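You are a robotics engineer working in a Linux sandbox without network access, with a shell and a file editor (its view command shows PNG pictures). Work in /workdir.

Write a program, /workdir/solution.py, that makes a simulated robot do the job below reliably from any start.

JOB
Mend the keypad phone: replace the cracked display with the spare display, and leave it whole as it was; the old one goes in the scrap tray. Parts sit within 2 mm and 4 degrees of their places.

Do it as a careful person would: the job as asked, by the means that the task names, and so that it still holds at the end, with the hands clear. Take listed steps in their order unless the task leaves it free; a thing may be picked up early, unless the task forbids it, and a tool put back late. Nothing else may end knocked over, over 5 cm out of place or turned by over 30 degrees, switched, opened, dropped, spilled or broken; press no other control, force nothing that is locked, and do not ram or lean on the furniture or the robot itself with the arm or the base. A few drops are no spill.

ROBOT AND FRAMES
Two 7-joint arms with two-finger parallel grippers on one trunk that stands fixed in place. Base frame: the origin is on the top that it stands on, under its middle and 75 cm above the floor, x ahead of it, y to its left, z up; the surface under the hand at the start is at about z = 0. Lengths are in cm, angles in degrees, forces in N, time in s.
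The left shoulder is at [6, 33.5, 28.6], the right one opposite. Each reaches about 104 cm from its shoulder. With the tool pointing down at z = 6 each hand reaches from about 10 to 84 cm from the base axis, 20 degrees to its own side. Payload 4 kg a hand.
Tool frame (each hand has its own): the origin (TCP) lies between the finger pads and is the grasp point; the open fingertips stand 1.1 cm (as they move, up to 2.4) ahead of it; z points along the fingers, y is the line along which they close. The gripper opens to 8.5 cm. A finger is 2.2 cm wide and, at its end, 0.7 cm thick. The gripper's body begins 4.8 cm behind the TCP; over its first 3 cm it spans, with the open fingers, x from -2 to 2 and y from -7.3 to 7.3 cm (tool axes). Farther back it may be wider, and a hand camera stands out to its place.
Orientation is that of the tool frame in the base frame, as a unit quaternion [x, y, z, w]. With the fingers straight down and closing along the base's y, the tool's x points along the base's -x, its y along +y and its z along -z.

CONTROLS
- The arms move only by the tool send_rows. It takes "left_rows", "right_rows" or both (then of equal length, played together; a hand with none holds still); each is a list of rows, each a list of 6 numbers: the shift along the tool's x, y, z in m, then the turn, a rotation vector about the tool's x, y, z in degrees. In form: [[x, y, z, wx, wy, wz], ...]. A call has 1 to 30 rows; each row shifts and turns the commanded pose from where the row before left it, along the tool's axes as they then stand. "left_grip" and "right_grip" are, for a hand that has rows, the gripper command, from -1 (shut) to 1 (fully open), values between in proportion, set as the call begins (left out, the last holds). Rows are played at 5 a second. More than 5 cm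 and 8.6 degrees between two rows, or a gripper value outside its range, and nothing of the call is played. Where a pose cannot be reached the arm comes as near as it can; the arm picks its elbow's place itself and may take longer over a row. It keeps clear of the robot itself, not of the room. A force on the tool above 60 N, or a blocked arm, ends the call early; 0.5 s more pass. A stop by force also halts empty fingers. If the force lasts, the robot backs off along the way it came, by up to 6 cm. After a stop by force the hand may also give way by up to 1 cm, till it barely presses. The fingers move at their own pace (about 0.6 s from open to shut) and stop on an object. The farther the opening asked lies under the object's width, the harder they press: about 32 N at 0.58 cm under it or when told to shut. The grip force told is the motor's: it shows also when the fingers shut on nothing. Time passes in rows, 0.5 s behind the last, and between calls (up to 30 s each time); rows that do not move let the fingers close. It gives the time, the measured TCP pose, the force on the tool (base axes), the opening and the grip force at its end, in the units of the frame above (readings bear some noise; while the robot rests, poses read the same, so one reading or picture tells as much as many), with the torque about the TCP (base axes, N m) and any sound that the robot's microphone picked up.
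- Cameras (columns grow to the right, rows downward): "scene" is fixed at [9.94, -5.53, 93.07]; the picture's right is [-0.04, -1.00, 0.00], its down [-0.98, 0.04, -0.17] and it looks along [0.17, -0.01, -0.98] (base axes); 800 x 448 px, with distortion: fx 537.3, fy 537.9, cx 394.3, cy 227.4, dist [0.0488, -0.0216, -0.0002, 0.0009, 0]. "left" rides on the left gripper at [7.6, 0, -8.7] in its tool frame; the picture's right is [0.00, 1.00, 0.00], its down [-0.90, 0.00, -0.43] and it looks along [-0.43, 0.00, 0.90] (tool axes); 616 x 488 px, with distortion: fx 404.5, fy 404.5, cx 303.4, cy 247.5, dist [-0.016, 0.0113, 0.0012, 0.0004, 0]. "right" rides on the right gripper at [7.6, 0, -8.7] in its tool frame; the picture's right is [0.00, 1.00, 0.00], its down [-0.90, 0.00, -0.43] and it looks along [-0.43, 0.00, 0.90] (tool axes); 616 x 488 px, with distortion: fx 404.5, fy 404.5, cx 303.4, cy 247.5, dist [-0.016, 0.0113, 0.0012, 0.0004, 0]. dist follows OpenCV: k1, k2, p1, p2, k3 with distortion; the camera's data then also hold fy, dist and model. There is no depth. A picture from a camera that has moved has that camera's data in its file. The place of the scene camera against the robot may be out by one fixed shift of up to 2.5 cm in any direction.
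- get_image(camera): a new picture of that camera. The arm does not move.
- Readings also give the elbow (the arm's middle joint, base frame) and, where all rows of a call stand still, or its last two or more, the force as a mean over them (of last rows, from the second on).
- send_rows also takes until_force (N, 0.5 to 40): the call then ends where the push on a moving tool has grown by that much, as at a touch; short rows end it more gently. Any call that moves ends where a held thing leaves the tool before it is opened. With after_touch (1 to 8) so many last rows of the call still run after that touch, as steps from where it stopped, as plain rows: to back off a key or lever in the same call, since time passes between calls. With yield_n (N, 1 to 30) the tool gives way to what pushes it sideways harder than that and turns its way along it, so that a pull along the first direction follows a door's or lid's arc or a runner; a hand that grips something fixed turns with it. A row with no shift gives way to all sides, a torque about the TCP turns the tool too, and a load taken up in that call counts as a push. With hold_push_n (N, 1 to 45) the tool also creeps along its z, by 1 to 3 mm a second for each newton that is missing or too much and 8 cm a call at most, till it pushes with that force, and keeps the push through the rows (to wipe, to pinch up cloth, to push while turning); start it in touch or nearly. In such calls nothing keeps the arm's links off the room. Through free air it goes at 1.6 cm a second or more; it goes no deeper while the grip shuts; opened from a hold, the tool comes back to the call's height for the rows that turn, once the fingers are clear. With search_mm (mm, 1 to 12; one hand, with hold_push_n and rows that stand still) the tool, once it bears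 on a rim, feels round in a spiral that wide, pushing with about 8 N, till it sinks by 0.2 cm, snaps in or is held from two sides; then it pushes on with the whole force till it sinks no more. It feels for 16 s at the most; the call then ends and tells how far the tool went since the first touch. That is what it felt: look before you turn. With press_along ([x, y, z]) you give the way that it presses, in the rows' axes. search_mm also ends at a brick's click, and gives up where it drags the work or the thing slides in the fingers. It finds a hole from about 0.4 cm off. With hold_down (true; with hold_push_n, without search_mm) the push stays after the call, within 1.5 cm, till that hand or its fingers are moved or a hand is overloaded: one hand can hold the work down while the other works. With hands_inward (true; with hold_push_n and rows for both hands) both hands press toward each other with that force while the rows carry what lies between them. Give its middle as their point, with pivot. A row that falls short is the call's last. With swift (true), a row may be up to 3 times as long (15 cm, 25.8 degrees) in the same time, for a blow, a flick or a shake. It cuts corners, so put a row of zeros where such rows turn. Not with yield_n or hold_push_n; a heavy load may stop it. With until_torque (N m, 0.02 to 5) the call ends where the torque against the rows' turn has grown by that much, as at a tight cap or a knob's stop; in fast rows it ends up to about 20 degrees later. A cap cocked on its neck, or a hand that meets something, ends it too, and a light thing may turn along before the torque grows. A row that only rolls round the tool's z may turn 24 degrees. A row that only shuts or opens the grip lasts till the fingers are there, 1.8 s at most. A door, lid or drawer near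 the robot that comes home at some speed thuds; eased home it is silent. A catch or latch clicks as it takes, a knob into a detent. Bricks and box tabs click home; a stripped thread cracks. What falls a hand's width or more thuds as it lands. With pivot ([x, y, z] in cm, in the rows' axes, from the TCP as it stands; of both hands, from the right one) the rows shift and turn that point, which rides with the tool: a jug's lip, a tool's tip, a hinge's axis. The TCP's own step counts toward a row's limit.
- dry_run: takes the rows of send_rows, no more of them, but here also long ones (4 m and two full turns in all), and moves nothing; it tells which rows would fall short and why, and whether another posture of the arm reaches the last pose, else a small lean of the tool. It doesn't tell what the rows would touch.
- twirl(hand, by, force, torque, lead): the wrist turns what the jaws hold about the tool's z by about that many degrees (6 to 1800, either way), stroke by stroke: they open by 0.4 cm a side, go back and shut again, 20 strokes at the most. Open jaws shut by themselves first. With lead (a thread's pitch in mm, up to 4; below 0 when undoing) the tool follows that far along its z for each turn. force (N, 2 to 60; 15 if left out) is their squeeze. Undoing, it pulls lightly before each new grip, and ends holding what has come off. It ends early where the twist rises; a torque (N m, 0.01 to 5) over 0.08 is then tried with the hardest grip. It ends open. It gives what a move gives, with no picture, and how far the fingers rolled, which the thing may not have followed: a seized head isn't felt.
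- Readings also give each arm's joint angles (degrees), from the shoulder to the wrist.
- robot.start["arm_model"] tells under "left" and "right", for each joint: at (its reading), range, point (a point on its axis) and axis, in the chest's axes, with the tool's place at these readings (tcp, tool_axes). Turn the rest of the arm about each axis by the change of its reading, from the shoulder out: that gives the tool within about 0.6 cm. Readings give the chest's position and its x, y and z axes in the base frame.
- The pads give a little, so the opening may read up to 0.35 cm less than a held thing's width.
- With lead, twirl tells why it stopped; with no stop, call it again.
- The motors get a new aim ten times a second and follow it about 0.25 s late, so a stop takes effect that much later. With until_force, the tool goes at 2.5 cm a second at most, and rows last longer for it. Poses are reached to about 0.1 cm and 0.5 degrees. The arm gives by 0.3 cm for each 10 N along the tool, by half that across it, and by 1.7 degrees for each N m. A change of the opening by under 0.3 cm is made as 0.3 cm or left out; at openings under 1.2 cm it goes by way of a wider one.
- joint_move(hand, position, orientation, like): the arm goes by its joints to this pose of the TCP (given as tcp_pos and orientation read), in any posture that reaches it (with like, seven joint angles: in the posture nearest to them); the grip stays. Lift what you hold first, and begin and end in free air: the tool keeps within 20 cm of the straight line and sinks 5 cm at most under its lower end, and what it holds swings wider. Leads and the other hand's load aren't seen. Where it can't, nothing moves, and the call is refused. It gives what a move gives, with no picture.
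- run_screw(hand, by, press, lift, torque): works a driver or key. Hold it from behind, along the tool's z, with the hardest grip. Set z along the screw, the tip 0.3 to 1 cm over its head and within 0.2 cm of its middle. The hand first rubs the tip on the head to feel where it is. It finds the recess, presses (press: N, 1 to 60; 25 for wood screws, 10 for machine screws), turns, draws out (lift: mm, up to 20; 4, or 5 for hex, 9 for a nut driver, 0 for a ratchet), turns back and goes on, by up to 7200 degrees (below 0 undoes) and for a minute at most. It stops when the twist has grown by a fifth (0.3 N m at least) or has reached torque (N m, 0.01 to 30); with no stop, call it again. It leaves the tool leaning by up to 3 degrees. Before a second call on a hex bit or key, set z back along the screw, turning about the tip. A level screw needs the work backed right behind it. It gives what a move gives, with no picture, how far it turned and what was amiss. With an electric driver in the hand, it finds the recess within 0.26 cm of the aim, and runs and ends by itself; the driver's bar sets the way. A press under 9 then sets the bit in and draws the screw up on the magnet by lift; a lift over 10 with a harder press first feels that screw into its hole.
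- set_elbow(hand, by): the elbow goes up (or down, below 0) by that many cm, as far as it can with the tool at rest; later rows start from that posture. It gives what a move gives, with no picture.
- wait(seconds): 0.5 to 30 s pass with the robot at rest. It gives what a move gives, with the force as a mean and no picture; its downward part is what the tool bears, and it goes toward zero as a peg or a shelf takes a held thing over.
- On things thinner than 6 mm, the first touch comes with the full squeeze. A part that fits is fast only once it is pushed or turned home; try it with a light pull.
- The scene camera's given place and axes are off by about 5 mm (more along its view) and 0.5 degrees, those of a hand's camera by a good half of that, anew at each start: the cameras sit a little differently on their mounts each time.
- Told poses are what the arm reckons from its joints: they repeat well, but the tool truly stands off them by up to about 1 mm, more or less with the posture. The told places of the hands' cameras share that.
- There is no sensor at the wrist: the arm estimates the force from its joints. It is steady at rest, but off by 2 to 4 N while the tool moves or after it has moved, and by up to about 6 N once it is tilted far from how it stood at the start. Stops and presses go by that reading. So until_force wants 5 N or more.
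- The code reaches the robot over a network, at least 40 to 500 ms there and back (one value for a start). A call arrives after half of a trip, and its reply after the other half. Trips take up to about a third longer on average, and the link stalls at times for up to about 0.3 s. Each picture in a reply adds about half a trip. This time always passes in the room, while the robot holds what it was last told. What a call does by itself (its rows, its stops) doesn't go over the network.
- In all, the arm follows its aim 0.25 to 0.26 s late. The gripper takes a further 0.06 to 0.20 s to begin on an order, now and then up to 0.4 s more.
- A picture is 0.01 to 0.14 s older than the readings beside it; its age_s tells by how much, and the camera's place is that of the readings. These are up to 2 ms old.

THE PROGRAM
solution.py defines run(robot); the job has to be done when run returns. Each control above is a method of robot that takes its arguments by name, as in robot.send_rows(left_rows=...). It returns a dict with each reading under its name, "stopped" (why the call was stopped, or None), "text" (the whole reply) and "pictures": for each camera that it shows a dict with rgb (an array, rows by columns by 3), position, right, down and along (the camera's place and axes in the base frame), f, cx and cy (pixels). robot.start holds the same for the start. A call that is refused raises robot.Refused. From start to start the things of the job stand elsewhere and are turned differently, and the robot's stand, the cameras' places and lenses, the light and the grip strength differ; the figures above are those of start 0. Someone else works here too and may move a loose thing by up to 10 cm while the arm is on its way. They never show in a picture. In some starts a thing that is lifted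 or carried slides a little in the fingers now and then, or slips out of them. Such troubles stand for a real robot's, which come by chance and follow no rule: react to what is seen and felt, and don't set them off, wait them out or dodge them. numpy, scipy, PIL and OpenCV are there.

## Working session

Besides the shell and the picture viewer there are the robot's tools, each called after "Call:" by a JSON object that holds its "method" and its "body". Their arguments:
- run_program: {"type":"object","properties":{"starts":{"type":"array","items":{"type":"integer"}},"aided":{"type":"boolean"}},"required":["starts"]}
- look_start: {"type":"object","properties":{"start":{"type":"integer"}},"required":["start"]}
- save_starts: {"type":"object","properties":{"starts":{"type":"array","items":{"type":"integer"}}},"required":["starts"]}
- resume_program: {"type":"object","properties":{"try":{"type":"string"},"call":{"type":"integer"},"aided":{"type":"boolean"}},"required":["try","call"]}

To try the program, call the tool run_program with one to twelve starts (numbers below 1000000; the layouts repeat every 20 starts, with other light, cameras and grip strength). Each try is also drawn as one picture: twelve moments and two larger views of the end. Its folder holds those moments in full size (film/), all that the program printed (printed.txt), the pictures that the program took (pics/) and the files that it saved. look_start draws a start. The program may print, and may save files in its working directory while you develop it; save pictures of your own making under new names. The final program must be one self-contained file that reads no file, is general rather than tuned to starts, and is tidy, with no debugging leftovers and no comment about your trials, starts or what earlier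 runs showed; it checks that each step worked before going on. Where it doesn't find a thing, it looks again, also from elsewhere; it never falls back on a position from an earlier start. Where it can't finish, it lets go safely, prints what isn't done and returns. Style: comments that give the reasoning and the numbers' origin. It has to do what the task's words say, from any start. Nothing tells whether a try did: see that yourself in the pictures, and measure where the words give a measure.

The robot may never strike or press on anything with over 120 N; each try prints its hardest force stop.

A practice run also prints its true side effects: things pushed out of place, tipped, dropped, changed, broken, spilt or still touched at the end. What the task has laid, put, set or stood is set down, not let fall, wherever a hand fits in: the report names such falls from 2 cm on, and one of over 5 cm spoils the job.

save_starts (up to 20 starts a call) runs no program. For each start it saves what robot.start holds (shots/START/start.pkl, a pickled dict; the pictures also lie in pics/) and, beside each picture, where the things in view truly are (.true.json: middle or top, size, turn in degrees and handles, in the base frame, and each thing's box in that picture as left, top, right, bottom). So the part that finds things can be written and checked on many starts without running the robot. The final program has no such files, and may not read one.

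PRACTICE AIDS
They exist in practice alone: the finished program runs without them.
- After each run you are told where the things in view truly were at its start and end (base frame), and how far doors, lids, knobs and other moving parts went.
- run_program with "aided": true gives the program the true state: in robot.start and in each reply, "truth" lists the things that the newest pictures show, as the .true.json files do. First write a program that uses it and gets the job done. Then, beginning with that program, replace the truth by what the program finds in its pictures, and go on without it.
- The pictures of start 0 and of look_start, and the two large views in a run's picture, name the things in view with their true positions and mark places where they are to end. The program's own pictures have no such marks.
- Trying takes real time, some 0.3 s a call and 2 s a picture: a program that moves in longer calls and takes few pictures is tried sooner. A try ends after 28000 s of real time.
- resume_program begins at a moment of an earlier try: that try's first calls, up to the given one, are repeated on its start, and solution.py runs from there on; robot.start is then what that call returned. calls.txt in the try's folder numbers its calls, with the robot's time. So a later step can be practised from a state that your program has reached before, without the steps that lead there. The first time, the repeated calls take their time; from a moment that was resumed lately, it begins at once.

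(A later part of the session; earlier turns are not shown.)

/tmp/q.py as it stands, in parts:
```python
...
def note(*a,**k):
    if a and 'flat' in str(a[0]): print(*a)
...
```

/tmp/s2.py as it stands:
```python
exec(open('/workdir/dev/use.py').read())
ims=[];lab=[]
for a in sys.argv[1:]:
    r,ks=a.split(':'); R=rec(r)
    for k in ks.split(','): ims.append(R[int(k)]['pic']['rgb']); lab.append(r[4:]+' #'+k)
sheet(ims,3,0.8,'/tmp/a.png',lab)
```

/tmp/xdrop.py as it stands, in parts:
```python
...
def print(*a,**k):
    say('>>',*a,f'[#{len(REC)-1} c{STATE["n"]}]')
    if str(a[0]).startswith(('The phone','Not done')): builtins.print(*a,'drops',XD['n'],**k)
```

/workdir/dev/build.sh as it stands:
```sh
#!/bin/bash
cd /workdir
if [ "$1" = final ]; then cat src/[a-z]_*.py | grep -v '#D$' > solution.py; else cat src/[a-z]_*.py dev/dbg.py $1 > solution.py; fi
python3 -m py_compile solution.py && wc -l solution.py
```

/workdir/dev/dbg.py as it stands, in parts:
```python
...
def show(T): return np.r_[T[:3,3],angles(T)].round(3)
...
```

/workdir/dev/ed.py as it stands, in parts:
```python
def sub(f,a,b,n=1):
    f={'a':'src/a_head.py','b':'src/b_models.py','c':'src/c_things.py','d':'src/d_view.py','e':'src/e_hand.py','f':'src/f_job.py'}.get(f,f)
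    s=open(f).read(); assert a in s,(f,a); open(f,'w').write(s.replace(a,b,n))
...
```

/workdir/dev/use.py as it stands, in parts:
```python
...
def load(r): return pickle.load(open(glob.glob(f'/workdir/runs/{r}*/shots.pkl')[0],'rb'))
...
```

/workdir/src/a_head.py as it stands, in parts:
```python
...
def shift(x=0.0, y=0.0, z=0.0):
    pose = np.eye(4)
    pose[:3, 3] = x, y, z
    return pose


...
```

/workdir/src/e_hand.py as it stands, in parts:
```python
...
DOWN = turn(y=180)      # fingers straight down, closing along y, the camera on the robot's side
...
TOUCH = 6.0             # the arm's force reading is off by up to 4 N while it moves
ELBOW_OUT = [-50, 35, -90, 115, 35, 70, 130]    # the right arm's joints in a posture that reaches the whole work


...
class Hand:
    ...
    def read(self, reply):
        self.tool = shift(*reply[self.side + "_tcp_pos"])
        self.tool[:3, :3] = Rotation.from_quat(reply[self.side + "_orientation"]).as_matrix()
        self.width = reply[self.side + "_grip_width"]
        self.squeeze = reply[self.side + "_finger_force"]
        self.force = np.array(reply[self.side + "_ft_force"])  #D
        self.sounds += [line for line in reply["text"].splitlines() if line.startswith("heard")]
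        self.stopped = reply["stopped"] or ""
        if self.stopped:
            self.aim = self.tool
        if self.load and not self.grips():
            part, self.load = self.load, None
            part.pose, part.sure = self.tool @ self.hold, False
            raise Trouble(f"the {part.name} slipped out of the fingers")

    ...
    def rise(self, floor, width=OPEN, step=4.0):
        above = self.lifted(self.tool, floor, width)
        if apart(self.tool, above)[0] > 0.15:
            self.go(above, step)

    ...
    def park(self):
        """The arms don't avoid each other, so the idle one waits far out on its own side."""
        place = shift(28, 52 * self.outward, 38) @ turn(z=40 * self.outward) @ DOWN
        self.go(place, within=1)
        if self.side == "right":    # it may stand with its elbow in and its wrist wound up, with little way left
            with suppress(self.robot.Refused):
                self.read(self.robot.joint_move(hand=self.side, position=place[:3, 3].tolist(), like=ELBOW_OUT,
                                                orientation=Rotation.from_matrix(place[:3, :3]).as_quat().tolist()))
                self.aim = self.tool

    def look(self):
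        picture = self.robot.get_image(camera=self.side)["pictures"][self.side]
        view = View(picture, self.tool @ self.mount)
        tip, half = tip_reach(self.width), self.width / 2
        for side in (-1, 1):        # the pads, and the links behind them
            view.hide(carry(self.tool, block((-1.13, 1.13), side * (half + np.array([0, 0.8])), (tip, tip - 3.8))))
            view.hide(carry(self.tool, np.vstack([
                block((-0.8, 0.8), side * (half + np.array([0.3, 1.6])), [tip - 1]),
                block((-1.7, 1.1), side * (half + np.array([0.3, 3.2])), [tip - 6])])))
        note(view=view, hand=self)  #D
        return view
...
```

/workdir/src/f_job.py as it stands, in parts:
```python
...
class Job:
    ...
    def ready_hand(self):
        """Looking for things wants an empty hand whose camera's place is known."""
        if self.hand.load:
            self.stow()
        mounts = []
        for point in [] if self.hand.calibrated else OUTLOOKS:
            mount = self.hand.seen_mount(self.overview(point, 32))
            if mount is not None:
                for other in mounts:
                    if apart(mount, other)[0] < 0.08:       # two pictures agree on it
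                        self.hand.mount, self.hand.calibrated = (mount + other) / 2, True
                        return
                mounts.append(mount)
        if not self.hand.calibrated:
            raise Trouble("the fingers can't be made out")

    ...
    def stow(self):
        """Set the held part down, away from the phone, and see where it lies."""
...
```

Call:
{"method": "run_program", "body": {"starts": [20,22,23,25,27,29,32,34,36,38], "aided": true}}

```text
start 20: the program ran to its end; ended at 442 s after 278 calls; force stops 0; side effects: none; picture: runs/062_start20/film.png
truly, at the start (base frame, cm): spare display middle [26.5, 11.3, 1.3], turned -86.0 degrees; keypad middle [26.2, -5.0, 2.3], turned -90.0 degrees; display bezel middle [31.3, -5.0, 2.2], turned -90.0 degrees; phone cover middle [28.8, -5.0, 2.2], turned -90.0 degrees; cracked display middle [31.5, -5.0, 2.2], turned -90.0 degrees; scrap top [27.6, -21.6, 0.4], turned -90.0 degrees; leaflet middle [57.3, -4.9, 13.3], turned -97.0 degrees; parts mat middle [31.6, 16.2, 0.6], turned -86.0 degrees; scrap tray middle [27.6, -21.6, 1.1], turned -90.0 degrees; keypad phone middle [28.8, -5.0, 1.5], turned -90.0 degrees
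truly, at the end (base frame, cm): spare display middle [31.5, -5.1, 2.2], turned -90.0 degrees; keypad middle [26.3, -5.0, 2.3], turned -90.0 degrees; display bezel middle [31.3, -5.0, 2.2], turned -90.0 degrees; phone cover middle [28.8, -5.0, 2.2], turned -90.0 degrees; cracked display middle [27.8, -20.1, 0.6], turned -122.0 degrees; scrap top [27.6, -21.6, 0.4], turned -90.0 degrees; parts mat middle [31.0, 16.1, 0.6], turned -86.0 degrees; keypad phone middle [28.8, -5.0, 1.5], turned -90.0 degrees; leaflet middle [57.3, -4.9, 13.3], turned -97.0 degrees; scrap tray middle [27.6, -21.6, 1.1], turned -90.0 degrees
The phone is whole again with the spare display, and the cracked one is in the scrap tray. drops 6

start 22: the program ran to its end; ended at 133 s after 102 calls; force stops 0; side effects: none; picture: runs/062_start22/film.png
truly, at the start (base frame, cm): spare display middle [33.1, 9.1, 1.3], turned -69.0 degrees; keypad middle [26.2, -5.0, 2.3], turned -90.0 degrees; display bezel middle [31.3, -5.0, 2.2], turned -90.0 degrees; phone cover middle [28.8, -5.0, 2.2], turned -90.0 degrees; cracked display middle [31.5, -5.0, 2.2], turned -90.0 degrees; scrap top [23.1, -17.0, 0.4], turned -87.0 degrees; leaflet middle [60.5, -11.3, 13.3], turned -91.0 degrees; parts mat middle [36.6, 15.3, 0.6], turned -69.0 degrees; keypad phone middle [28.8, -5.0, 1.5], turned -90.0 degrees; scrap tray middle [23.1, -17.0, 1.1], turned -87.0 degrees; shield can middle [44.5, 47.2, 1.2], turned -90.0 degrees
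truly, at the end (base frame, cm): spare display middle [33.1, 9.1, 1.3], turned -69.0 degrees; keypad middle [26.2, -4.9, 2.3], turned -90.0 degrees; display bezel middle [31.2, -5.0, 2.2], turned -90.0 degrees; phone cover middle [37.1, 20.1, 1.4], turned -70.0 degrees; cracked display middle [31.5, -5.0, 2.2], turned -90.0 degrees; scrap top [23.1, -17.0, 0.4], turned -87.0 degrees; parts mat middle [36.6, 15.3, 0.6], turned -69.0 degrees; keypad phone middle [28.8, -5.0, 1.5], turned -90.0 degrees; parts mat middle [35.3, 53.0, 0.6], turned -90.0 degrees; scrap tray middle [23.1, -17.0, 1.1], turned -87.0 degrees; leaflet middle [60.5, -11.3, 13.3], turned -91.0 degrees
Not done: gave up trying to take off the cover. drops 2

start 23: the program ran to its end; ended at 354 s after 281 calls; force stops 0; side effects: none; picture: runs/062_start23/film.png
truly, at the start (base frame, cm): spare display middle [24.4, 11.6, 1.3], turned -93.0 degrees; keypad middle [26.2, -5.0, 2.3], turned -90.0 degrees; display bezel middle [31.3, -5.0, 2.2], turned -90.0 degrees; phone cover middle [28.8, -5.0, 2.2], turned -90.0 degrees; cracked display middle [31.5, -5.0, 2.2], turned -90.0 degrees; scrap top [17.2, -18.3, 0.4], turned -65.0 degrees; leaflet middle [55.1, -7.4, 13.3], turned -90.0 degrees; parts mat middle [30.1, 15.8, 0.6], turned -93.0 degrees; keypad phone middle [28.8, -5.0, 1.5], turned -90.0 degrees; shield can middle [44.5, 47.2, 1.2], turned -90.0 degrees; scrap tray middle [17.2, -18.3, 1.1], turned -65.0 degrees; card reader middle [44.5, 52.6, 1.2], turned -90.0 degrees
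truly, at the end (base frame, cm): spare display middle [31.5, -5.1, 2.2], turned -90.0 degrees; keypad middle [26.2, -5.1, 2.4], turned -90.0 degrees; display bezel middle [31.3, -5.1, 2.2], turned -90.0 degrees; phone cover middle [28.8, -5.1, 2.2], turned -90.0 degrees; cracked display middle [19.2, -16.0, 0.6], turned -137.0 degrees; scrap top [17.2, -18.3, 0.4], turned -65.0 degrees; parts mat middle [30.1, 15.8, 0.6], turned -93.0 degrees; keypad phone middle [28.8, -5.1, 1.6], turned -90.0 degrees; leaflet middle [55.1, -7.4, 13.3], turned -90.0 degrees; scrap tray middle [17.2, -18.3, 1.1], turned -65.0 degrees
The phone is whole again with the spare display, and the cracked one is in the scrap tray. drops 6

start 25: the program ran to its end; ended at 247 s after 213 calls; force stops 0; side effects: none; picture: runs/062_start25/film.png
truly, at the start (base frame, cm): spare display middle [20.8, 6.7, 1.3], turned -73.0 degrees; keypad middle [26.2, -5.0, 2.3], turned -90.0 degrees; display bezel middle [31.3, -5.0, 2.2], turned -90.0 degrees; phone cover middle [28.8, -5.0, 2.2], turned -90.0 degrees; cracked display middle [31.5, -5.0, 2.2], turned -90.0 degrees; scrap top [36.4, -19.7, 0.4], turned -91.0 degrees; leaflet middle [55.9, -7.6, 13.3], turned -88.0 degrees; scrap tray middle [36.4, -19.7, 1.1], turned -91.0 degrees; keypad phone middle [28.8, -5.0, 1.5], turned -90.0 degrees
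truly, at the end (base frame, cm): spare display middle [31.5, -5.0, 2.2], turned -90.0 degrees; keypad middle [26.3, -5.0, 2.3], turned -90.0 degrees; display bezel middle [31.3, -5.0, 2.2], turned -90.0 degrees; phone cover middle [28.8, -5.0, 2.2], turned -90.0 degrees; cracked display middle [36.5, -19.7, 0.6], turned -120.0 degrees; scrap top [36.4, -19.7, 0.4], turned -91.0 degrees; parts mat middle [24.8, 12.6, 0.6], turned -73.0 degrees; keypad phone middle [28.8, -5.0, 1.5], turned -90.0 degrees; leaflet middle [55.9, -7.6, 13.3], turned -88.0 degrees; scrap tray middle [36.4, -19.7, 1.1], turned -91.0 degrees
The phone is whole again with the spare display, and the cracked one is in the scrap tray. drops 2

start 27: the program ran to its end; ended at 540 s after 378 calls; force stops 0; side effects: none; picture: runs/062_start27/film.png
truly, at the start (base frame, cm): spare display middle [25.3, 6.3, 1.3], turned -92.0 degrees; keypad middle [26.2, -5.0, 2.3], turned -90.0 degrees; display bezel middle [31.3, -5.0, 2.2], turned -90.0 degrees; phone cover middle [28.8, -5.0, 2.2], turned -90.0 degrees; cracked display middle [31.5, -5.0, 2.2], turned -90.0 degrees; scrap top [21.5, -19.6, 0.4], turned -55.0 degrees; parts mat middle [30.9, 10.7, 0.6], turned -92.0 degrees; leaflet middle [56.7, -7.2, 13.3], turned -84.0 degrees; keypad phone middle [28.8, -5.0, 1.5], turned -90.0 degrees
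truly, at the end (base frame, cm): spare display middle [31.6, -5.0, 2.2], turned -90.0 degrees; keypad middle [26.3, -5.0, 2.3], turned -90.0 degrees; display bezel middle [31.3, -5.0, 2.2], turned -90.0 degrees; phone cover middle [28.8, -5.0, 2.2], turned -90.0 degrees; cracked display middle [23.1, -17.7, 0.6], turned -113.0 degrees; scrap top [21.5, -19.6, 0.4], turned -55.0 degrees; parts mat middle [30.9, 10.6, 0.6], turned -92.0 degrees; keypad phone middle [28.8, -5.0, 1.5], turned -90.0 degrees; leaflet middle [56.7, -7.2, 13.3], turned -84.0 degrees; scrap tray middle [21.5, -19.6, 1.1], turned -55.0 degrees
The phone is whole again with the spare display, and the cracked one is in the scrap tray. drops 6

start 29: the program ran to its end; ended at 472 s after 309 calls; force stops 0; side effects: none; picture: runs/062_start29/film.png
truly, at the start (base frame, cm): spare display middle [19.7, 5.2, 1.3], turned -86.0 degrees; keypad middle [26.2, -5.0, 2.3], turned -90.0 degrees; display bezel middle [31.3, -5.0, 2.2], turned -90.0 degrees; phone cover middle [28.8, -5.0, 2.2], turned -90.0 degrees; cracked display middle [31.5, -5.0, 2.2], turned -90.0 degrees; scrap top [22.9, -24.6, 0.4], turned -97.0 degrees; leaflet middle [55.3, -13.6, 13.3], turned -93.0 degrees; parts mat middle [24.9, 10.0, 0.6], turned -86.0 degrees; keypad phone middle [28.8, -5.0, 1.5], turned -90.0 degrees; scrap tray middle [22.9, -24.6, 1.1], turned -97.0 degrees
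truly, at the end (base frame, cm): spare display middle [31.6, -5.0, 2.2], turned -90.0 degrees; keypad middle [26.3, -5.0, 2.3], turned -90.0 degrees; display bezel middle [31.3, -5.0, 2.2], turned -90.0 degrees; phone cover middle [28.8, -5.0, 2.2], turned -90.0 degrees; cracked display middle [23.0, -24.7, 0.6], turned -127.0 degrees; scrap top [22.9, -24.7, 0.4], turned -97.0 degrees; parts mat middle [24.9, 10.1, 0.6], turned -86.0 degrees; keypad phone middle [28.8, -5.0, 1.5], turned -90.0 degrees; leaflet middle [55.3, -13.6, 13.3], turned -93.0 degrees; scrap tray middle [22.9, -24.7, 1.1], turned -97.0 degrees
The phone is whole again with the spare display, and the cracked one is in the scrap tray. drops 4

start 32: the program ran to its end; ended at 571 s after 398 calls; force stops 0; side effects: none; picture: runs/062_start32/film.png
truly, at the start (base frame, cm): spare display middle [24.3, 8.2, 1.3], turned -78.0 degrees; keypad middle [26.2, -5.0, 2.3], turned -90.0 degrees; display bezel middle [31.3, -5.0, 2.2], turned -90.0 degrees; phone cover middle [28.8, -5.0, 2.2], turned -90.0 degrees; cracked display middle [31.5, -5.0, 2.2], turned -90.0 degrees; scrap top [24.2, -19.3, 0.4], turned -115.0 degrees; leaflet middle [56.2, -7.3, 13.3], turned -87.0 degrees; parts mat middle [28.7, 13.8, 0.6], turned -78.0 degrees; scrap tray middle [24.2, -19.3, 1.1], turned -115.0 degrees; keypad phone middle [28.8, -5.0, 1.5], turned -90.0 degrees
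truly, at the end (base frame, cm): spare display middle [31.5, -5.0, 2.2], turned -90.0 degrees; keypad middle [26.3, -5.0, 2.3], turned -90.0 degrees; display bezel middle [31.3, -5.0, 2.2], turned -90.0 degrees; phone cover middle [28.8, -5.0, 2.2], turned -90.0 degrees; cracked display middle [24.3, -19.4, 0.6], turned -126.0 degrees; scrap top [24.2, -19.3, 0.4], turned -115.0 degrees; parts mat middle [28.7, 13.8, 0.6], turned -78.0 degrees; keypad phone middle [28.8, -5.0, 1.5], turned -90.0 degrees; leaflet middle [56.2, -7.3, 13.3], turned -87.0 degrees; scrap tray middle [24.2, -19.3, 1.1], turned -115.0 degrees
The phone is whole again with the spare display, and the cracked one is in the scrap tray. drops 6

start 34: the program ran to its end; ended at 348 s after 258 calls; force stops 0; side effects: none; picture: runs/062_start34/film.png
truly, at the start (base frame, cm): spare display middle [22.2, 7.4, 1.3], turned -97.0 degrees; keypad middle [26.2, -5.0, 2.3], turned -90.0 degrees; display bezel middle [31.3, -5.0, 2.2], turned -90.0 degrees; phone cover middle [28.8, -5.0, 2.2], turned -90.0 degrees; cracked display middle [31.5, -5.0, 2.2], turned -90.0 degrees; scrap top [21.9, -22.9, 0.4], turned -100.0 degrees; leaflet middle [56.2, -8.4, 13.3], turned -91.0 degrees; parts mat middle [28.2, 11.2, 0.6], turned -97.0 degrees; keypad phone middle [28.8, -5.0, 1.5], turned -90.0 degrees; scrap tray middle [21.9, -22.9, 1.1], turned -100.0 degrees
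truly, at the end (base frame, cm): spare display middle [31.6, -5.0, 2.2], turned -90.0 degrees; keypad middle [26.3, -5.0, 2.3], turned -90.0 degrees; display bezel middle [31.3, -5.0, 2.2], turned -90.0 degrees; phone cover middle [28.8, -5.0, 2.2], turned -90.0 degrees; cracked display middle [23.2, -20.5, 0.6], turned -108.0 degrees; scrap top [21.9, -22.8, 0.4], turned -100.0 degrees; parts mat middle [28.2, 11.2, 0.6], turned -97.0 degrees; keypad phone middle [28.8, -5.0, 1.5], turned -90.0 degrees; leaflet middle [56.2, -8.4, 13.3], turned -91.0 degrees; scrap tray middle [21.9, -22.8, 1.1], turned -100.0 degrees
The phone is whole again with the spare display, and the cracked one is in the scrap tray. drops 5

start 36: the program ran to its end; ended at 363 s after 285 calls; force stops 0; side effects: none; picture: runs/062_start36/film.png
truly, at the start (base frame, cm): spare display middle [28.6, 11.5, 1.3], turned -90.0 degrees; keypad middle [26.2, -5.0, 2.3], turned -90.0 degrees; display bezel middle [31.3, -5.0, 2.2], turned -90.0 degrees; phone cover middle [28.8, -5.0, 2.2], turned -90.0 degrees; cracked display middle [31.5, -5.0, 2.2], turned -90.0 degrees; scrap top [33.6, -24.5, 0.4], turned -101.0 degrees; parts mat middle [34.1, 15.9, 0.6], turned -90.0 degrees; leaflet middle [59.6, -14.0, 13.3], turned -93.0 degrees; keypad phone middle [28.8, -5.0, 1.5], turned -90.0 degrees; scrap tray middle [33.6, -24.5, 1.1], turned -101.0 degrees; shield can middle [44.5, 47.2, 1.2], turned -90.0 degrees
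truly, at the end (base frame, cm): spare display middle [31.6, -5.0, 2.2], turned -90.0 degrees; keypad middle [26.3, -5.0, 2.4], turned -90.0 degrees; display bezel middle [31.3, -5.0, 2.2], turned -90.0 degrees; phone cover middle [28.8, -5.0, 2.2], turned -90.0 degrees; cracked display middle [33.7, -24.6, 0.6], turned -123.0 degrees; scrap top [33.6, -24.5, 0.4], turned -101.0 degrees; parts mat middle [34.1, 16.0, 0.6], turned -90.0 degrees; keypad phone middle [28.8, -5.0, 1.5], turned -90.0 degrees; leaflet middle [59.6, -14.0, 13.3], turned -93.0 degrees; scrap tray middle [33.6, -24.5, 1.1], turned -101.0 degrees
The phone is whole again with the spare display, and the cracked one is in the scrap tray. drops 3

start 38: the program ran to its end; ended at 276 s after 225 calls; force stops 0; side effects: none; picture: runs/062_start38/film.png
truly, at the start (base frame, cm): spare display middle [21.6, 10.6, 1.3], turned -81.0 degrees; keypad middle [26.2, -5.0, 2.3], turned -90.0 degrees; display bezel middle [31.3, -5.0, 2.2], turned -90.0 degrees; phone cover middle [28.8, -5.0, 2.2], turned -90.0 degrees; cracked display middle [31.5, -5.0, 2.2], turned -90.0 degrees; scrap top [21.8, -25.4, 0.4], turned -72.0 degrees; leaflet middle [57.6, 0.2, 13.3], turned -85.0 degrees; parts mat middle [26.3, 15.9, 0.6], turned -81.0 degrees; keypad phone middle [28.8, -5.0, 1.5], turned -90.0 degrees; scrap tray middle [21.8, -25.4, 1.1], turned -72.0 degrees
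truly, at the end (base frame, cm): spare display middle [31.5, -5.0, 2.2], turned -90.0 degrees; keypad middle [26.3, -5.0, 2.3], turned -90.0 degrees; display bezel middle [31.3, -5.0, 2.2], turned -90.0 degrees; phone cover middle [28.8, -5.0, 2.2], turned -90.0 degrees; cracked display middle [21.7, -25.5, 0.6], turned -128.0 degrees; scrap top [21.8, -25.4, 0.4], turned -72.0 degrees; parts mat middle [26.3, 15.9, 0.6], turned -81.0 degrees; keypad phone middle [28.8, -5.0, 1.5], turned -90.0 degrees; leaflet middle [57.6, 0.2, 13.3], turned -85.0 degrees
The phone is whole again with the spare display, and the cracked one is in the scrap tray. drops 3
```

```bash
cd /workdir; grep -v "      mv" runs/062_start22/log.txt | cut -c1-200 | sed -n '18,110p'
```

```text
  first heights [0.048 0.013 0.051 0.015]
  at grip 0 0 0.0 [ 0.045 -0.009 -0.034  0.     0.     0.087] False [ 0.4  0.9 -1.8]
  gripped 5.0 20.3 [ 0.3  0.7 -1.8]
    < heard: pop >
    #10 c31 COVER ['0.89/0.94', '0.88/0.94', '0.85/0.94']
  hold [ 0.053  0.008 -0.11  -0.785 -0.223  0.1  ] 5.0  TRUE [28.8, -5.0, 3.7] 0 t0
XX dropped cover [30.762  0.562  4.21  -0.776 -0.252  4.342]
>> take off the cover: the cover slipped out of the fingers [#10 c35]
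STEP take off the cover [call 35 t 52.3]
    #11 c38 COVER ['0.89/1.00', '0.89/1.00', '0.89/1.00']
    #12 c40 COVER ['0.85/1.00', '0.85/1.00', '0.85/1.00']
    flat? [30.033 -1.039  0.862  0.006  0.003  0.584] 0.27 0.85
    flat? [29.867 -0.99   1.159 -0.002  0.038  0.612] 0.31 0.85
  located cover [ 29.444  -0.92    2.091 -34.663  -0.204   0.728] TRUE [29.4, -1.1, 1.8] 1 t35
  at grip 3 0 0.0 [ 0.008  0.042 -0.02  -0.032 -0.28  -0.023] False [-0.7  1.4 -0.7]
  gripped 0.84 25.8 [-0.8  1.  -0.9]
    #13 c48 COVER ['0.93/0.58', '0.92/0.58', '0.92/0.58']
  hold [-0.012  0.031  0.047 -0.352  0.086  0.102] 0.84  TRUE [29.4, -1.0, 5.1] 1 t35
XX dropped cover [37.601 21.275  4.551 -0.282  0.102 21.038]
>> take off the cover: the cover slipped out of the fingers [#13 c51]
STEP take off the cover [call 51 t 81.1]
    #14 c57 COVER ['0.84/1.00', '0.84/1.00', '0.84/1.00']
>> take off the cover: the hand ended 5.2 cm and 47 degrees short of its aim [#14 c61]
STEP find the phone, the mat and the tray [call 61 t 94.6]
STEP take off the cover [call 61 t 94.6]
>> take off the cover: the hand ended 5.3 cm and 46 degrees short of its aim [#14 c65]
STEP take off the cover [call 65 t 98.4]
>> take off the cover: the hand ended 5.4 cm and 45 degrees short of its aim [#14 c69]
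STEP take off the cover [call 69 t 102.1]
>> take off the cover: the hand ended 5.5 cm and 43 degrees short of its aim [#14 c73]
STEP find the phone, the mat and the tray [call 73 t 105.8]
STEP take off the cover [call 73 t 105.8]
>> take off the cover: the hand ended 5.6 cm and 42 degrees short of its aim [#14 c77]
STEP take off the cover [call 77 t 109.6]
>> take off the cover: the hand ended 5.7 cm and 41 degrees short of its aim [#14 c81]
STEP take off the cover [call 81 t 113.4]
>> take off the cover: the hand ended 5.9 cm and 40 degrees short of its aim [#14 c85]
STEP find the phone, the mat and the tray [call 85 t 117.2]
STEP take off the cover [call 85 t 117.2]
>> take off the cover: the hand ended 6.0 cm and 39 degrees short of its aim [#14 c89]
STEP take off the cover [call 89 t 120.9]
>> take off the cover: the hand ended 6.2 cm and 37 degrees short of its aim [#14 c93]
STEP take off the cover [call 93 t 124.7]
>> take off the cover: the hand ended 6.3 cm and 36 degrees short of its aim [#14 c97]
>> at the end: the hand ended 18.9 cm and 54 degrees short of its aim [#14 c102]
>> Not done: gave up trying to take off the cover. [#14 c102]
>> Not in the phone: spare display, cover [#14 c102]
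>> The cracked display is not in the scrap tray. [#14 c102]
```

```bash
cd /workdir; awk '/#13 c48/{f=1} f' runs/062_start22/log.txt | cut -c1-220 | head -24; python3 /tmp/s2.py 062_start22:13,14
```

```text
    #13 c48 COVER ['0.93/0.58', '0.92/0.58', '0.92/0.58']
  hold [-0.012  0.031  0.047 -0.352  0.086  0.102] 0.84  TRUE [29.4, -1.0, 5.1] 1 t35
XX dropped cover [37.601 21.275  4.551 -0.282  0.102 21.038]
>> take off the cover: the cover slipped out of the fingers [#13 c51]
STEP take off the cover [call 51 t 81.1]
      mv [-0.007  0.005 -4.176 -0.     0.     0.   ] err [ 0.053 -0.055 -0.095  0.159  0.029 -0.   ] [ 0.8  0.7 -3.3] 
      mv [  0.094  -5.713   0.17    0.094   0.04  110.936] err [  3.38   -1.305  -0.098  -0.122  -0.122 -69.796] [ 0.6  0.7 -1.1] 
      mv [-2.392 -2.721  0.103  0.122  0.122 69.796] err [  3.46   -1.315  -0.188  -0.122  -0.244 -69.318] [-0.8  2.4 -0.9] 
      mv [-2.452 -2.772  0.201  0.122  0.244 69.318] err [  3.59   -1.325  -0.168  -0.122  -0.244 -69.318] [-1.3  1.8 -1. ] 
      mv [-2.507 -2.89   0.181  0.122  0.244 69.318] err [  3.67   -1.305  -0.168   0.244  -0.609 -68.81 ] [-0.6  3.  -1.9] 
    #14 c57 COVER ['0.84/1.00', '0.84/1.00', '0.84/1.00']
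      mv [-1.034 -2.551  4.377 -0.337  0.539 48.388] err [  2.689   0.827  -4.248   0.221  -0.56  -47.816] [-0.4  2.  -1.8] 
      mv [-1.162 -2.517  4.275 -0.221  0.56  47.816] err [  2.782   0.862  -4.248   0.337  -0.539 -47.816] [ 0.   2.3 -2. ] 
      mv [-1.204 -2.603  4.279 -0.337  0.539 47.816] err [  2.863   0.903  -4.228  -0.065  -0.97  -47.402] [ 0.   2.5 -2.2] 
      mv [-1.207 -2.695  4.262  0.065  0.97  47.402] err [  2.995   0.835  -4.128   0.114  -1.297 -46.988] [-0.6  0.9 -2.8] 
>> take off the cover: the hand ended 5.2 cm and 47 degrees short of its aim [#14 c61]
STEP find the phone, the mat and the tray [call 61 t 94.6]
STEP take off the cover [call 61 t 94.6]
      mv [-1.352 -2.716  4.184 -0.114  1.297 46.988] err [  3.104   0.886  -4.088   0.093  -1.18  -46.576] [ 0.4  1.5 -2.5] 
      mv [-1.417 -2.825  4.141 -0.093  1.18  46.576] err [  3.095   0.883  -4.098   0.093  -1.18  -46.576] [ 0.3  1.5 -2.3] 
      mv [-1.413 -2.816  4.15  -0.093  1.18  46.576] err [  3.213   0.937  -3.988   0.524  -1.581 -46.065] [-0.2  0.8 -2.7] 
      mv [-1.469 -2.889  4.075 -0.524  1.581 46.065] err [  3.326   0.862  -4.018   0.503  -1.463 -45.59 ] [ 0.5  1.8 -1.6] 
>> take off the cover: the hand ended 5.3 cm and 46 degrees short of its aim [#14 c65]
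STEP take off the cover [call 65 t 98.4]
```

View /workdir/runs/062_start22/film.png

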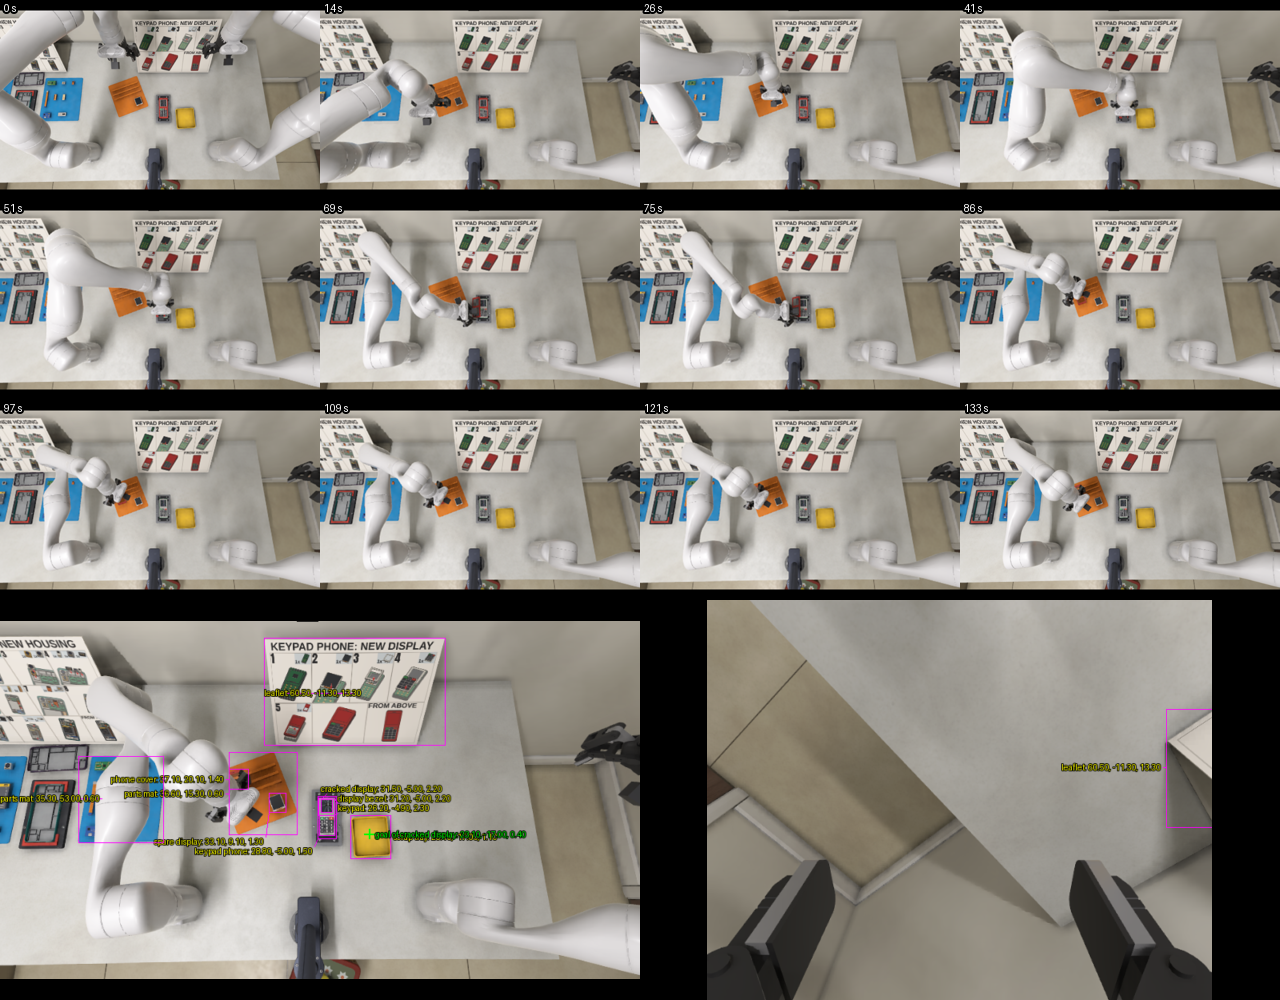

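```bash
cd /workdir; cat > /tmp/x.py <<'E'
def run(robot):
    import builtins
    P=builtins.print
    s=robot.start
    P({k:s[k] for k in s if k.startswith('left_') and k!='left_wrist_torque'})
    P(s['text'][-900:])
E
dev/build.sh /tmp/x.py; python3 - <<'E'
import pickle,glob
for k in sorted(glob.glob('/workdir/shots/*/start.pkl'))[:20]:
    s=pickle.load(open(k,'rb')); print(k[15:-10],s['left_joint angles'],s['left_tcp_pos'])
print([j['range'] for j in s['arm_model']['left']['joints']] if 'joints' in s['arm_model']['left'] else s['arm_model']['left'])
E
```

```text
1372 solution.py
0 [1.8, 24.2, -41.8, 83.1, 16.1, 78.8, 135.9] [44.59, 11.19, 30.27]
1 [24.2, 11.0, -16.7, 87.5, 3.2, 81.9, 138.9] [36.44, 9.34, 34.59]
10 [1.4, 21.8, -37.0, 88.5, 13.4, 74.2, 139.9] [44.02, 13.28, 28.41]
11 [29.3, 38.8, -8.6, 47.4, 5.4, 94.1, 144.4] [54.29, 1.77, 32.76]
110 [19.9, 26.6, -20.7, 84.1, 9.6, 71.1, 138.2] [45.48, 6.89, 25.28]
12 [12.0, 24.0, -26.6, 88.0, 11.1, 70.6, 139.6] [44.8, 10.37, 25.88]
13 [16.6, 36.1, -24.8, 61.4, 14.3, 85.3, 141.8] [53.9, 6.65, 29.31]
130 [11.3, 34.7, -30.8, 62.6, 17.0, 86.8, 141.7] [53.55, 9.0, 30.84]
133 [16.1, 36.2, -26.7, 58.5, 15.4, 88.3, 141.3] [53.97, 6.6, 31.04]
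14 [8.3, 22.0, -31.9, 80.4, 11.6, 80.9, 139.9] [44.65, 10.89, 31.95]
15 [10.1, 24.2, -29.9, 86.8, 12.4, 72.3, 138.4] [44.81, 10.23, 26.69]
150 [24.2, 14.2, -19.8, 88.7, 4.9, 78.0, 135.5] [36.87, 7.33, 32.01]
153 [15.2, 35.0, -26.1, 59.2, 14.6, 88.7, 142.6] [53.82, 7.71, 31.71]
16 [26.2, 13.5, -17.2, 86.3, 4.0, 80.7, 136.4] [36.9, 7.32, 33.58]
17 [11.0, 34.9, -31.7, 62.3, 17.5, 87.2, 141.3] [53.6, 8.92, 30.96]
170 [7.1, 22.7, -34.1, 81.0, 12.7, 80.2, 138.7] [44.73, 10.74, 31.38]
173 [14.3, 35.5, -30.0, 54.6, 17.0, 93.4, 141.5] [53.81, 7.62, 34.18]
18 [12.6, 34.9, -28.2, 65.0, 15.8, 83.7, 142.0] [53.58, 8.59, 28.97]
19 [14.3, 35.9, -28.6, 60.9, 16.4, 86.9, 141.1] [53.81, 7.35, 30.31]
190 [-2.8, 20.9, -43.9, 80.6, 14.3, 84.0, 139.6] [43.9, 13.49, 34.06]
{'at': [-2.81, 20.89, -43.86, 80.61, 14.28, 84.02, 139.57], 'range': [[-175.0, 175.0], [-126.0, 126.0], [-175.0, 175.0], [2.0, 145.0], [-175.0, 175.0], [-117.0, 117.0], [-175.0, 175.0]], 'point': [[6.0, 33.0, -12.83], [5.97, 33.54, 0.0], [13.43, 34.54, 19.66], [20.54, 34.43, 39.47], [35.89, 20.46, 37.52], [43.88, 13.59, 36.44], [43.89, 13.52, 19.7]], 'axis': [[0.0, 0.0, -1.0], [-0.049, 0.9988, 0.0], [0.3561, 0.0175, 0.9343], [0.6112, 0.7519, -0.247], [0.7554, -0.6474, -0.1013], [0.6506, 0.7594, -0.0017], [0.0011, -0.0031, -1.0]], 'slides': [False, False, False, False, False, False, False], 'tcp': [43.91, 13.48, 5.49], 'tool_axes': [[-1.0, 0.0026, -0.0011], [0.0026, 1.0, -0.0031], [0.0011, -0.0031, -1.0]]}
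```

Call:
{"method": "resume_program", "body": {"try": "062_start22", "call": 56, "aided": true}}

```text
start 22: the program ran to its end; ended at 87 s after 0 calls; force stops 0; side effects: none; picture: runs/063_start22/film.png
truly, at the start (base frame, cm): spare display middle [33.1, 9.1, 1.3], turned -69.0 degrees; keypad middle [26.2, -5.0, 2.3], turned -90.0 degrees; display bezel middle [31.3, -5.0, 2.2], turned -90.0 degrees; phone cover middle [28.8, -5.0, 2.2], turned -90.0 degrees; cracked display middle [31.5, -5.0, 2.2], turned -90.0 degrees; scrap top [23.1, -17.0, 0.4], turned -87.0 degrees; leaflet middle [60.5, -11.3, 13.3], turned -91.0 degrees; parts mat middle [36.6, 15.3, 0.6], turned -69.0 degrees; keypad phone middle [28.8, -5.0, 1.5], turned -90.0 degrees; scrap tray middle [23.1, -17.0, 1.1], turned -87.0 degrees; shield can middle [44.5, 47.2, 1.2], turned -90.0 degrees
truly, at the end (base frame, cm): spare display middle [33.1, 9.1, 1.3], turned -69.0 degrees; keypad middle [26.2, -4.9, 2.3], turned -90.0 degrees; display bezel middle [31.2, -5.0, 2.2], turned -90.0 degrees; phone cover middle [37.1, 20.1, 1.4], turned -70.0 degrees; cracked display middle [31.5, -5.0, 2.2], turned -90.0 degrees; scrap top [23.1, -17.0, 0.4], turned -87.0 degrees; parts mat middle [36.6, 15.3, 0.6], turned -69.0 degrees; keypad phone middle [28.8, -5.0, 1.5], turned -90.0 degrees; shield can middle [44.5, 47.2, 1.2], turned -90.0 degrees; parts mat middle [35.3, 53.0, 0.6], turned -90.0 degrees; scrap tray middle [23.1, -17.0, 1.1], turned -87.0 degrees; leaflet middle [60.5, -11.3, 13.3], turned -91.0 degrees
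{'left_tcp_pos': [34.31, 19.98, 10.53], 'left_orientation': [-0.565, 0.825, -0.002, 0.005], 'left_ft_force': [-0.6, 3.0, -1.9], 'left_grip_width': 8.52, 'left_finger_force': 0.0, 'left_joint angles': [-14.2, 93.1, -121.4, 127.0, -107.1, -117.1, 175.3], 'left_elbow': [46.39, 44.68, 26.81]}
10.53]
left_orientation: [-0.565, 0.825, -0.002, 0.005]
left_ft_force: [-0.6, 3.0, -1.9]
left_wrist_torque: [-0.21, -0.09, -0.08]
left_grip_width: 8.52
left_finger_force: 0.0
left_joint angles: [-14.2, 93.1, -121.4, 127.0, -107.1, -117.1, 175.3]
left_elbow: [46.39, 44.68, 26.81]
left hand out of reach, approached as far as the arm can: row 1 (row 1: joint 6, 7 at its end (1 is at the shoulder); short by 0.5 cm and 7.0 degrees)
right_tcp_pos: [27.95, -51.99, 38.0]
right_orientation: [0.343, 0.939, -0.001, 0.0]
right_ft_force: [-0.2, 2.1, 2.6]
right_wrist_torque: [-0.28, -0.16, 0.04]
right_grip_width: 8.52
right_finger_force: 0.0
right_joint angles: [-101.0, 42.9, -120.4, 94.9, 37.8, 106.3, 124.5]
right_elbow: [-0.9, -60.38, 59.79]
left joints allow a turn about the tool's z of: [0.0, -360.0]
chest position: [0.01, 0.0, 28.58]
chest axes: [[1.0, 0.0, 0.0], [0.0, 1.0, 0.0], [0.0, 0.0, 1.0]]
```

```bash
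cd /workdir; cat dev/ed.py; python3 - <<'E'
exec(open('/workdir/dev/ed.py').read())
sub('e','''ELBOW_OUT = [-50, 35, -90, 115, 35, 70, 130]    # the right arm's joints in a posture that reaches the whole work
''','''# Each arm's joint angles in a posture that reaches the whole work: elbow up and out, wrist well off its stops.
POSTURES = {"left": [10, 25, -30, 85, 12, 80, 140], "right": [-50, 35, -90, 115, 35, 70, 130]}
''')
sub('e','''        self.squeeze = reply[self.side + "_finger_force"]
''','''        self.squeeze = reply[self.side + "_finger_force"]
        self.wrist_bend = reply[self.side + "_joint angles"][5]
''')
sub('e','''        if self.side == "right":    # it may stand with its elbow in and its wrist wound up, with little way left
            with suppress(self.robot.Refused):
                self.read(self.robot.joint_move(hand=self.side, position=place[:3, 3].tolist(), like=ELBOW_OUT,
                                                orientation=Rotation.from_matrix(place[:3, :3]).as_quat().tolist()))
                self.aim = self.tool
''','''        if self.side == "right":    # it may stand with its elbow in and its wrist wound up, with little way left
            self.take_posture(place)

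    def take_posture(self, place):
        with suppress(self.robot.Refused):
            self.read(self.robot.joint_move(hand=self.side, position=place[:3, 3].tolist(), like=POSTURES[self.side],
                                            orientation=Rotation.from_matrix(place[:3, :3]).as_quat().tolist()))
            self.aim = self.tool
        note("  POSTURE", self.wrist_bend, show(self.tool))  #D

    def untangle(self):
        """A leaning grip can take the wrist through straight, and bent backwards it soon meets its stops."""
        with suppress(Trouble):
            self.rise(36)       # a move by the joints may sink by 5, and the leaflet is 26.5 high
        self.take_posture(shift(30, 20 * self.outward, 38) @ DOWN)
''')
sub('f','''        if self.hand.load:
            self.stow()
        mounts = []
''','''        if self.hand.load:
            self.stow()
        if self.hand.wrist_bend < 0:
            self.hand.untangle()
        mounts = []
''')
E
cp dev/xres.py /tmp/x.py; cat >> /tmp/x.py <<'E'

XS={'phone':(28.8,-5),'mat':(36.6,15.3,21),'tray':(23.1,-17,3),'cover':('astray',(37.6,21.2,4,21)),
'spare display':('stowed',(33.1,9.1,1.5,21)),'step':1}
E
dev/build.sh /tmp/x.py
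```

```text
def sub(f,a,b,n=1):
    f={'a':'src/a_head.py','b':'src/b_models.py','c':'src/c_things.py','d':'src/d_view.py','e':'src/e_hand.py','f':'src/f_job.py'}.get(f,f)
    s=open(f).read(); assert a in s,(f,a); open(f,'w').write(s.replace(a,b,n))
def between(f,a,b,new):
    f={'a':'src/a_head.py','b':'src/b_models.py','c':'src/c_things.py','d':'src/d_view.py','e':'src/e_hand.py','f':'src/f_job.py'}.get(f,f)
    s=open(f).read(); i=s.index(a); j=s.index(b,i) if b else len(s); open(f,'w').write(s[:i]+new+s[j:])
1408 solution.py
```

Call:
{"method": "resume_program", "body": {"try": "062_start22", "call": 56, "aided": true}}

```text
start 22: the program ran to its end; ended at 355 s after 196 calls; force stops 0; side effects: none; picture: runs/064_start22/film.png
truly, at the start (base frame, cm): spare display middle [33.1, 9.1, 1.3], turned -69.0 degrees; keypad middle [26.2, -5.0, 2.3], turned -90.0 degrees; display bezel middle [31.3, -5.0, 2.2], turned -90.0 degrees; phone cover middle [28.8, -5.0, 2.2], turned -90.0 degrees; cracked display middle [31.5, -5.0, 2.2], turned -90.0 degrees; scrap top [23.1, -17.0, 0.4], turned -87.0 degrees; leaflet middle [60.5, -11.3, 13.3], turned -91.0 degrees; parts mat middle [36.6, 15.3, 0.6], turned -69.0 degrees; keypad phone middle [28.8, -5.0, 1.5], turned -90.0 degrees; scrap tray middle [23.1, -17.0, 1.1], turned -87.0 degrees; shield can middle [44.5, 47.2, 1.2], turned -90.0 degrees
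truly, at the end (base frame, cm): spare display middle [31.5, -5.0, 2.2], turned -90.0 degrees; keypad middle [26.2, -5.0, 2.3], turned -90.0 degrees; display bezel middle [31.2, -5.0, 2.2], turned -90.0 degrees; phone cover middle [28.8, -5.0, 2.2], turned -90.0 degrees; cracked display middle [23.2, -17.0, 0.6], turned -125.0 degrees; scrap top [23.1, -17.0, 0.4], turned -87.0 degrees; parts mat middle [36.6, 15.2, 0.6], turned -69.0 degrees; keypad phone middle [28.8, -5.0, 1.5], turned -90.0 degrees; scrap tray middle [23.1, -17.0, 1.1], turned -87.0 degrees; leaflet middle [60.5, -11.3, 13.3], turned -91.0 degrees
fit the keypad: the fingers closed badly on the keypad
The phone is whole again with the spare display, and the cracked one is in the scrap tray.
```

```bash
cd /workdir; cut -c1-200 runs/064_start22/log.txt | head -22; head -12 runs/064_start22/calls.txt; grep -B8 -A8 "closed badly" runs/064_start22/log.txt | grep -v "      mv" | cut -c1-200
```

```text
      mv [ -0.159  -0.238 -26.619   0.      0.      0.   ] err [ 0.292  0.262 19.988  0.065 -0.095  0.   ] [ 0.3  1.6 -1.9] 
      mv [ -0.325  -0.285 -19.987  -0.065   0.095  -0.   ] err [ 0.362  0.32  18.007 -0.002 -0.002 -0.507] [-0.1  1.7 -1.1] 
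      mv [ -0.36   -0.323 -18.007   0.002   0.002   0.507] err [ 0.416  0.437 16.895 -0.002 -0.002 -0.507] [ 0.2  1.8 -0.9] 
      mv [ -0.412  -0.44  -16.895   0.002   0.002   0.507] err [ 0.575  0.577 15.773  0.446 -0.251 -0.508] [ 0.6  1.2 -0.7] 
  POSTURE 87.3 [  29.99    19.98    38.       0.36  -179.885    0.18 ]
      mv [  4.04  -19.934  14.748  -0.115  -0.115   0.229] err [-0.04   0.09  -0.03  -0.115 -0.229  0.229] [-0.4  1.4 -3.2] 
  calibrate [-0.367  0.231 -0.242  0.084 -0.018 -0.07 ] 0.77
      mv [ 0.33  16.507  0.019  0.034  0.069 -0.069] err [ 0.002  0.006 -0.01  -0.229 -0.229  0.229] [ 0.7  0.6 -2.4] 
  calibrate [-0.368  0.231 -0.243  0.069 -0.033 -0.054] 0.86
STEP find the phone, the mat and the tray [call 9 t 109.3]
STEP take off the cover [call 9 t 109.3]
      mv [-12.277   4.663  13.023   0.069   0.069  -0.069] err [-0.02  -0.06   0.    -0.229 -0.229  0.229] [-0.2  3.6 -1.4] 
    #2 c11 COVER ['0.93/1.00', '0.90/1.00', '0.86/1.00']
      mv [  0.727  -1.194   4.178   0.056   0.08  -20.355] err [ 0.016 -0.009 -0.09   0.093  0.133 -0.22 ] [ 1.   2.6 -0.7] 
    #3 c13 COVER ['0.93/1.00', '0.93/1.00', '0.90/1.00']
  located cover [37.291 20.025  1.798  0.567 -0.584 20.356] TRUE [37.1, 20.1, 1.4] 20 t0
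      mv [-0.025  0.03   1.839 -0.028 -0.04  -0.006] err [-0.039  0.023 -0.022  0.205  0.153  0.077] [-1.2  1.5 -1.4] 
      mv [ 0.011 -0.006  1.027 -0.062 -0.046 -0.023] err [-0.012 -0.021 -0.072 -0.205 -0.153  0.077] [-1.4  1.7 -1.9] 
  at grip 0 0 0.0 [-0.012 -0.021 -0.072 -0.205 -0.153  0.077] False [-1.4  1.7 -1.9]
  gripped 5.0 20.1 [-0.8  1.1 -1.9]
      mv [-0.001  0.001 -1.     0.     0.    -0.   ] err [-0.006  0.008 -0.03  -0.144 -0.107  0.054] [-0.6  0.3 -0.7] 
      mv [-0.006  0.008 -1.421 -0.101 -0.075  0.038] err [ 0.056  0.021 -0.05   0.     0.    -0.   ] [-0.8  1.8 -2.4] 
1 1.2 s send_rows
2 4.3 s send_rows
3 6.4 s joint_move
4 7.4 s send_rows
5 8.9 s send_rows
6 11.0 s send_rows
7 11.2 s get_image
8 14.0 s send_rows
9 14.2 s get_image
10 16.2 s send_rows
11 16.4 s get_image
12 20.8 s send_rows
STEP fit the keypad [call 134 t 271.9]
    #36 c136 KEYPAD ['0.95/1.00', '0.94/1.00', '0.94/1.00']
  located keypad [43.273 10.719  1.859 -0.087 -0.252 20.877] TRUE [43.1, 10.8, 1.4] 21 t0
  at grip 0 0 0.0 [ 0.09  -0.114  0.037  0.338  0.062  0.011] False [ 0.8  0.5 -2.2]
  gripped 3.0 1.3 [-0.2  2.9  6.4]
>> fit the keypad: the fingers closed badly on the keypad [#36 c140]
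STEP fit the keypad [call 140 t 281.8]
    #37 c143 KEYPAD ['0.94/1.00', '0.94/1.00', '0.60/1.00']
  located keypad [43.422 10.362  1.764 -0.068 -0.435 20.328] TRUE [43.3, 10.4, 1.4] 20 t0
  at grip 0 0 0.08 [-0.041 -0.028  0.062  0.153 -0.205 -0.067] False [0.5 2.  0.2]
```

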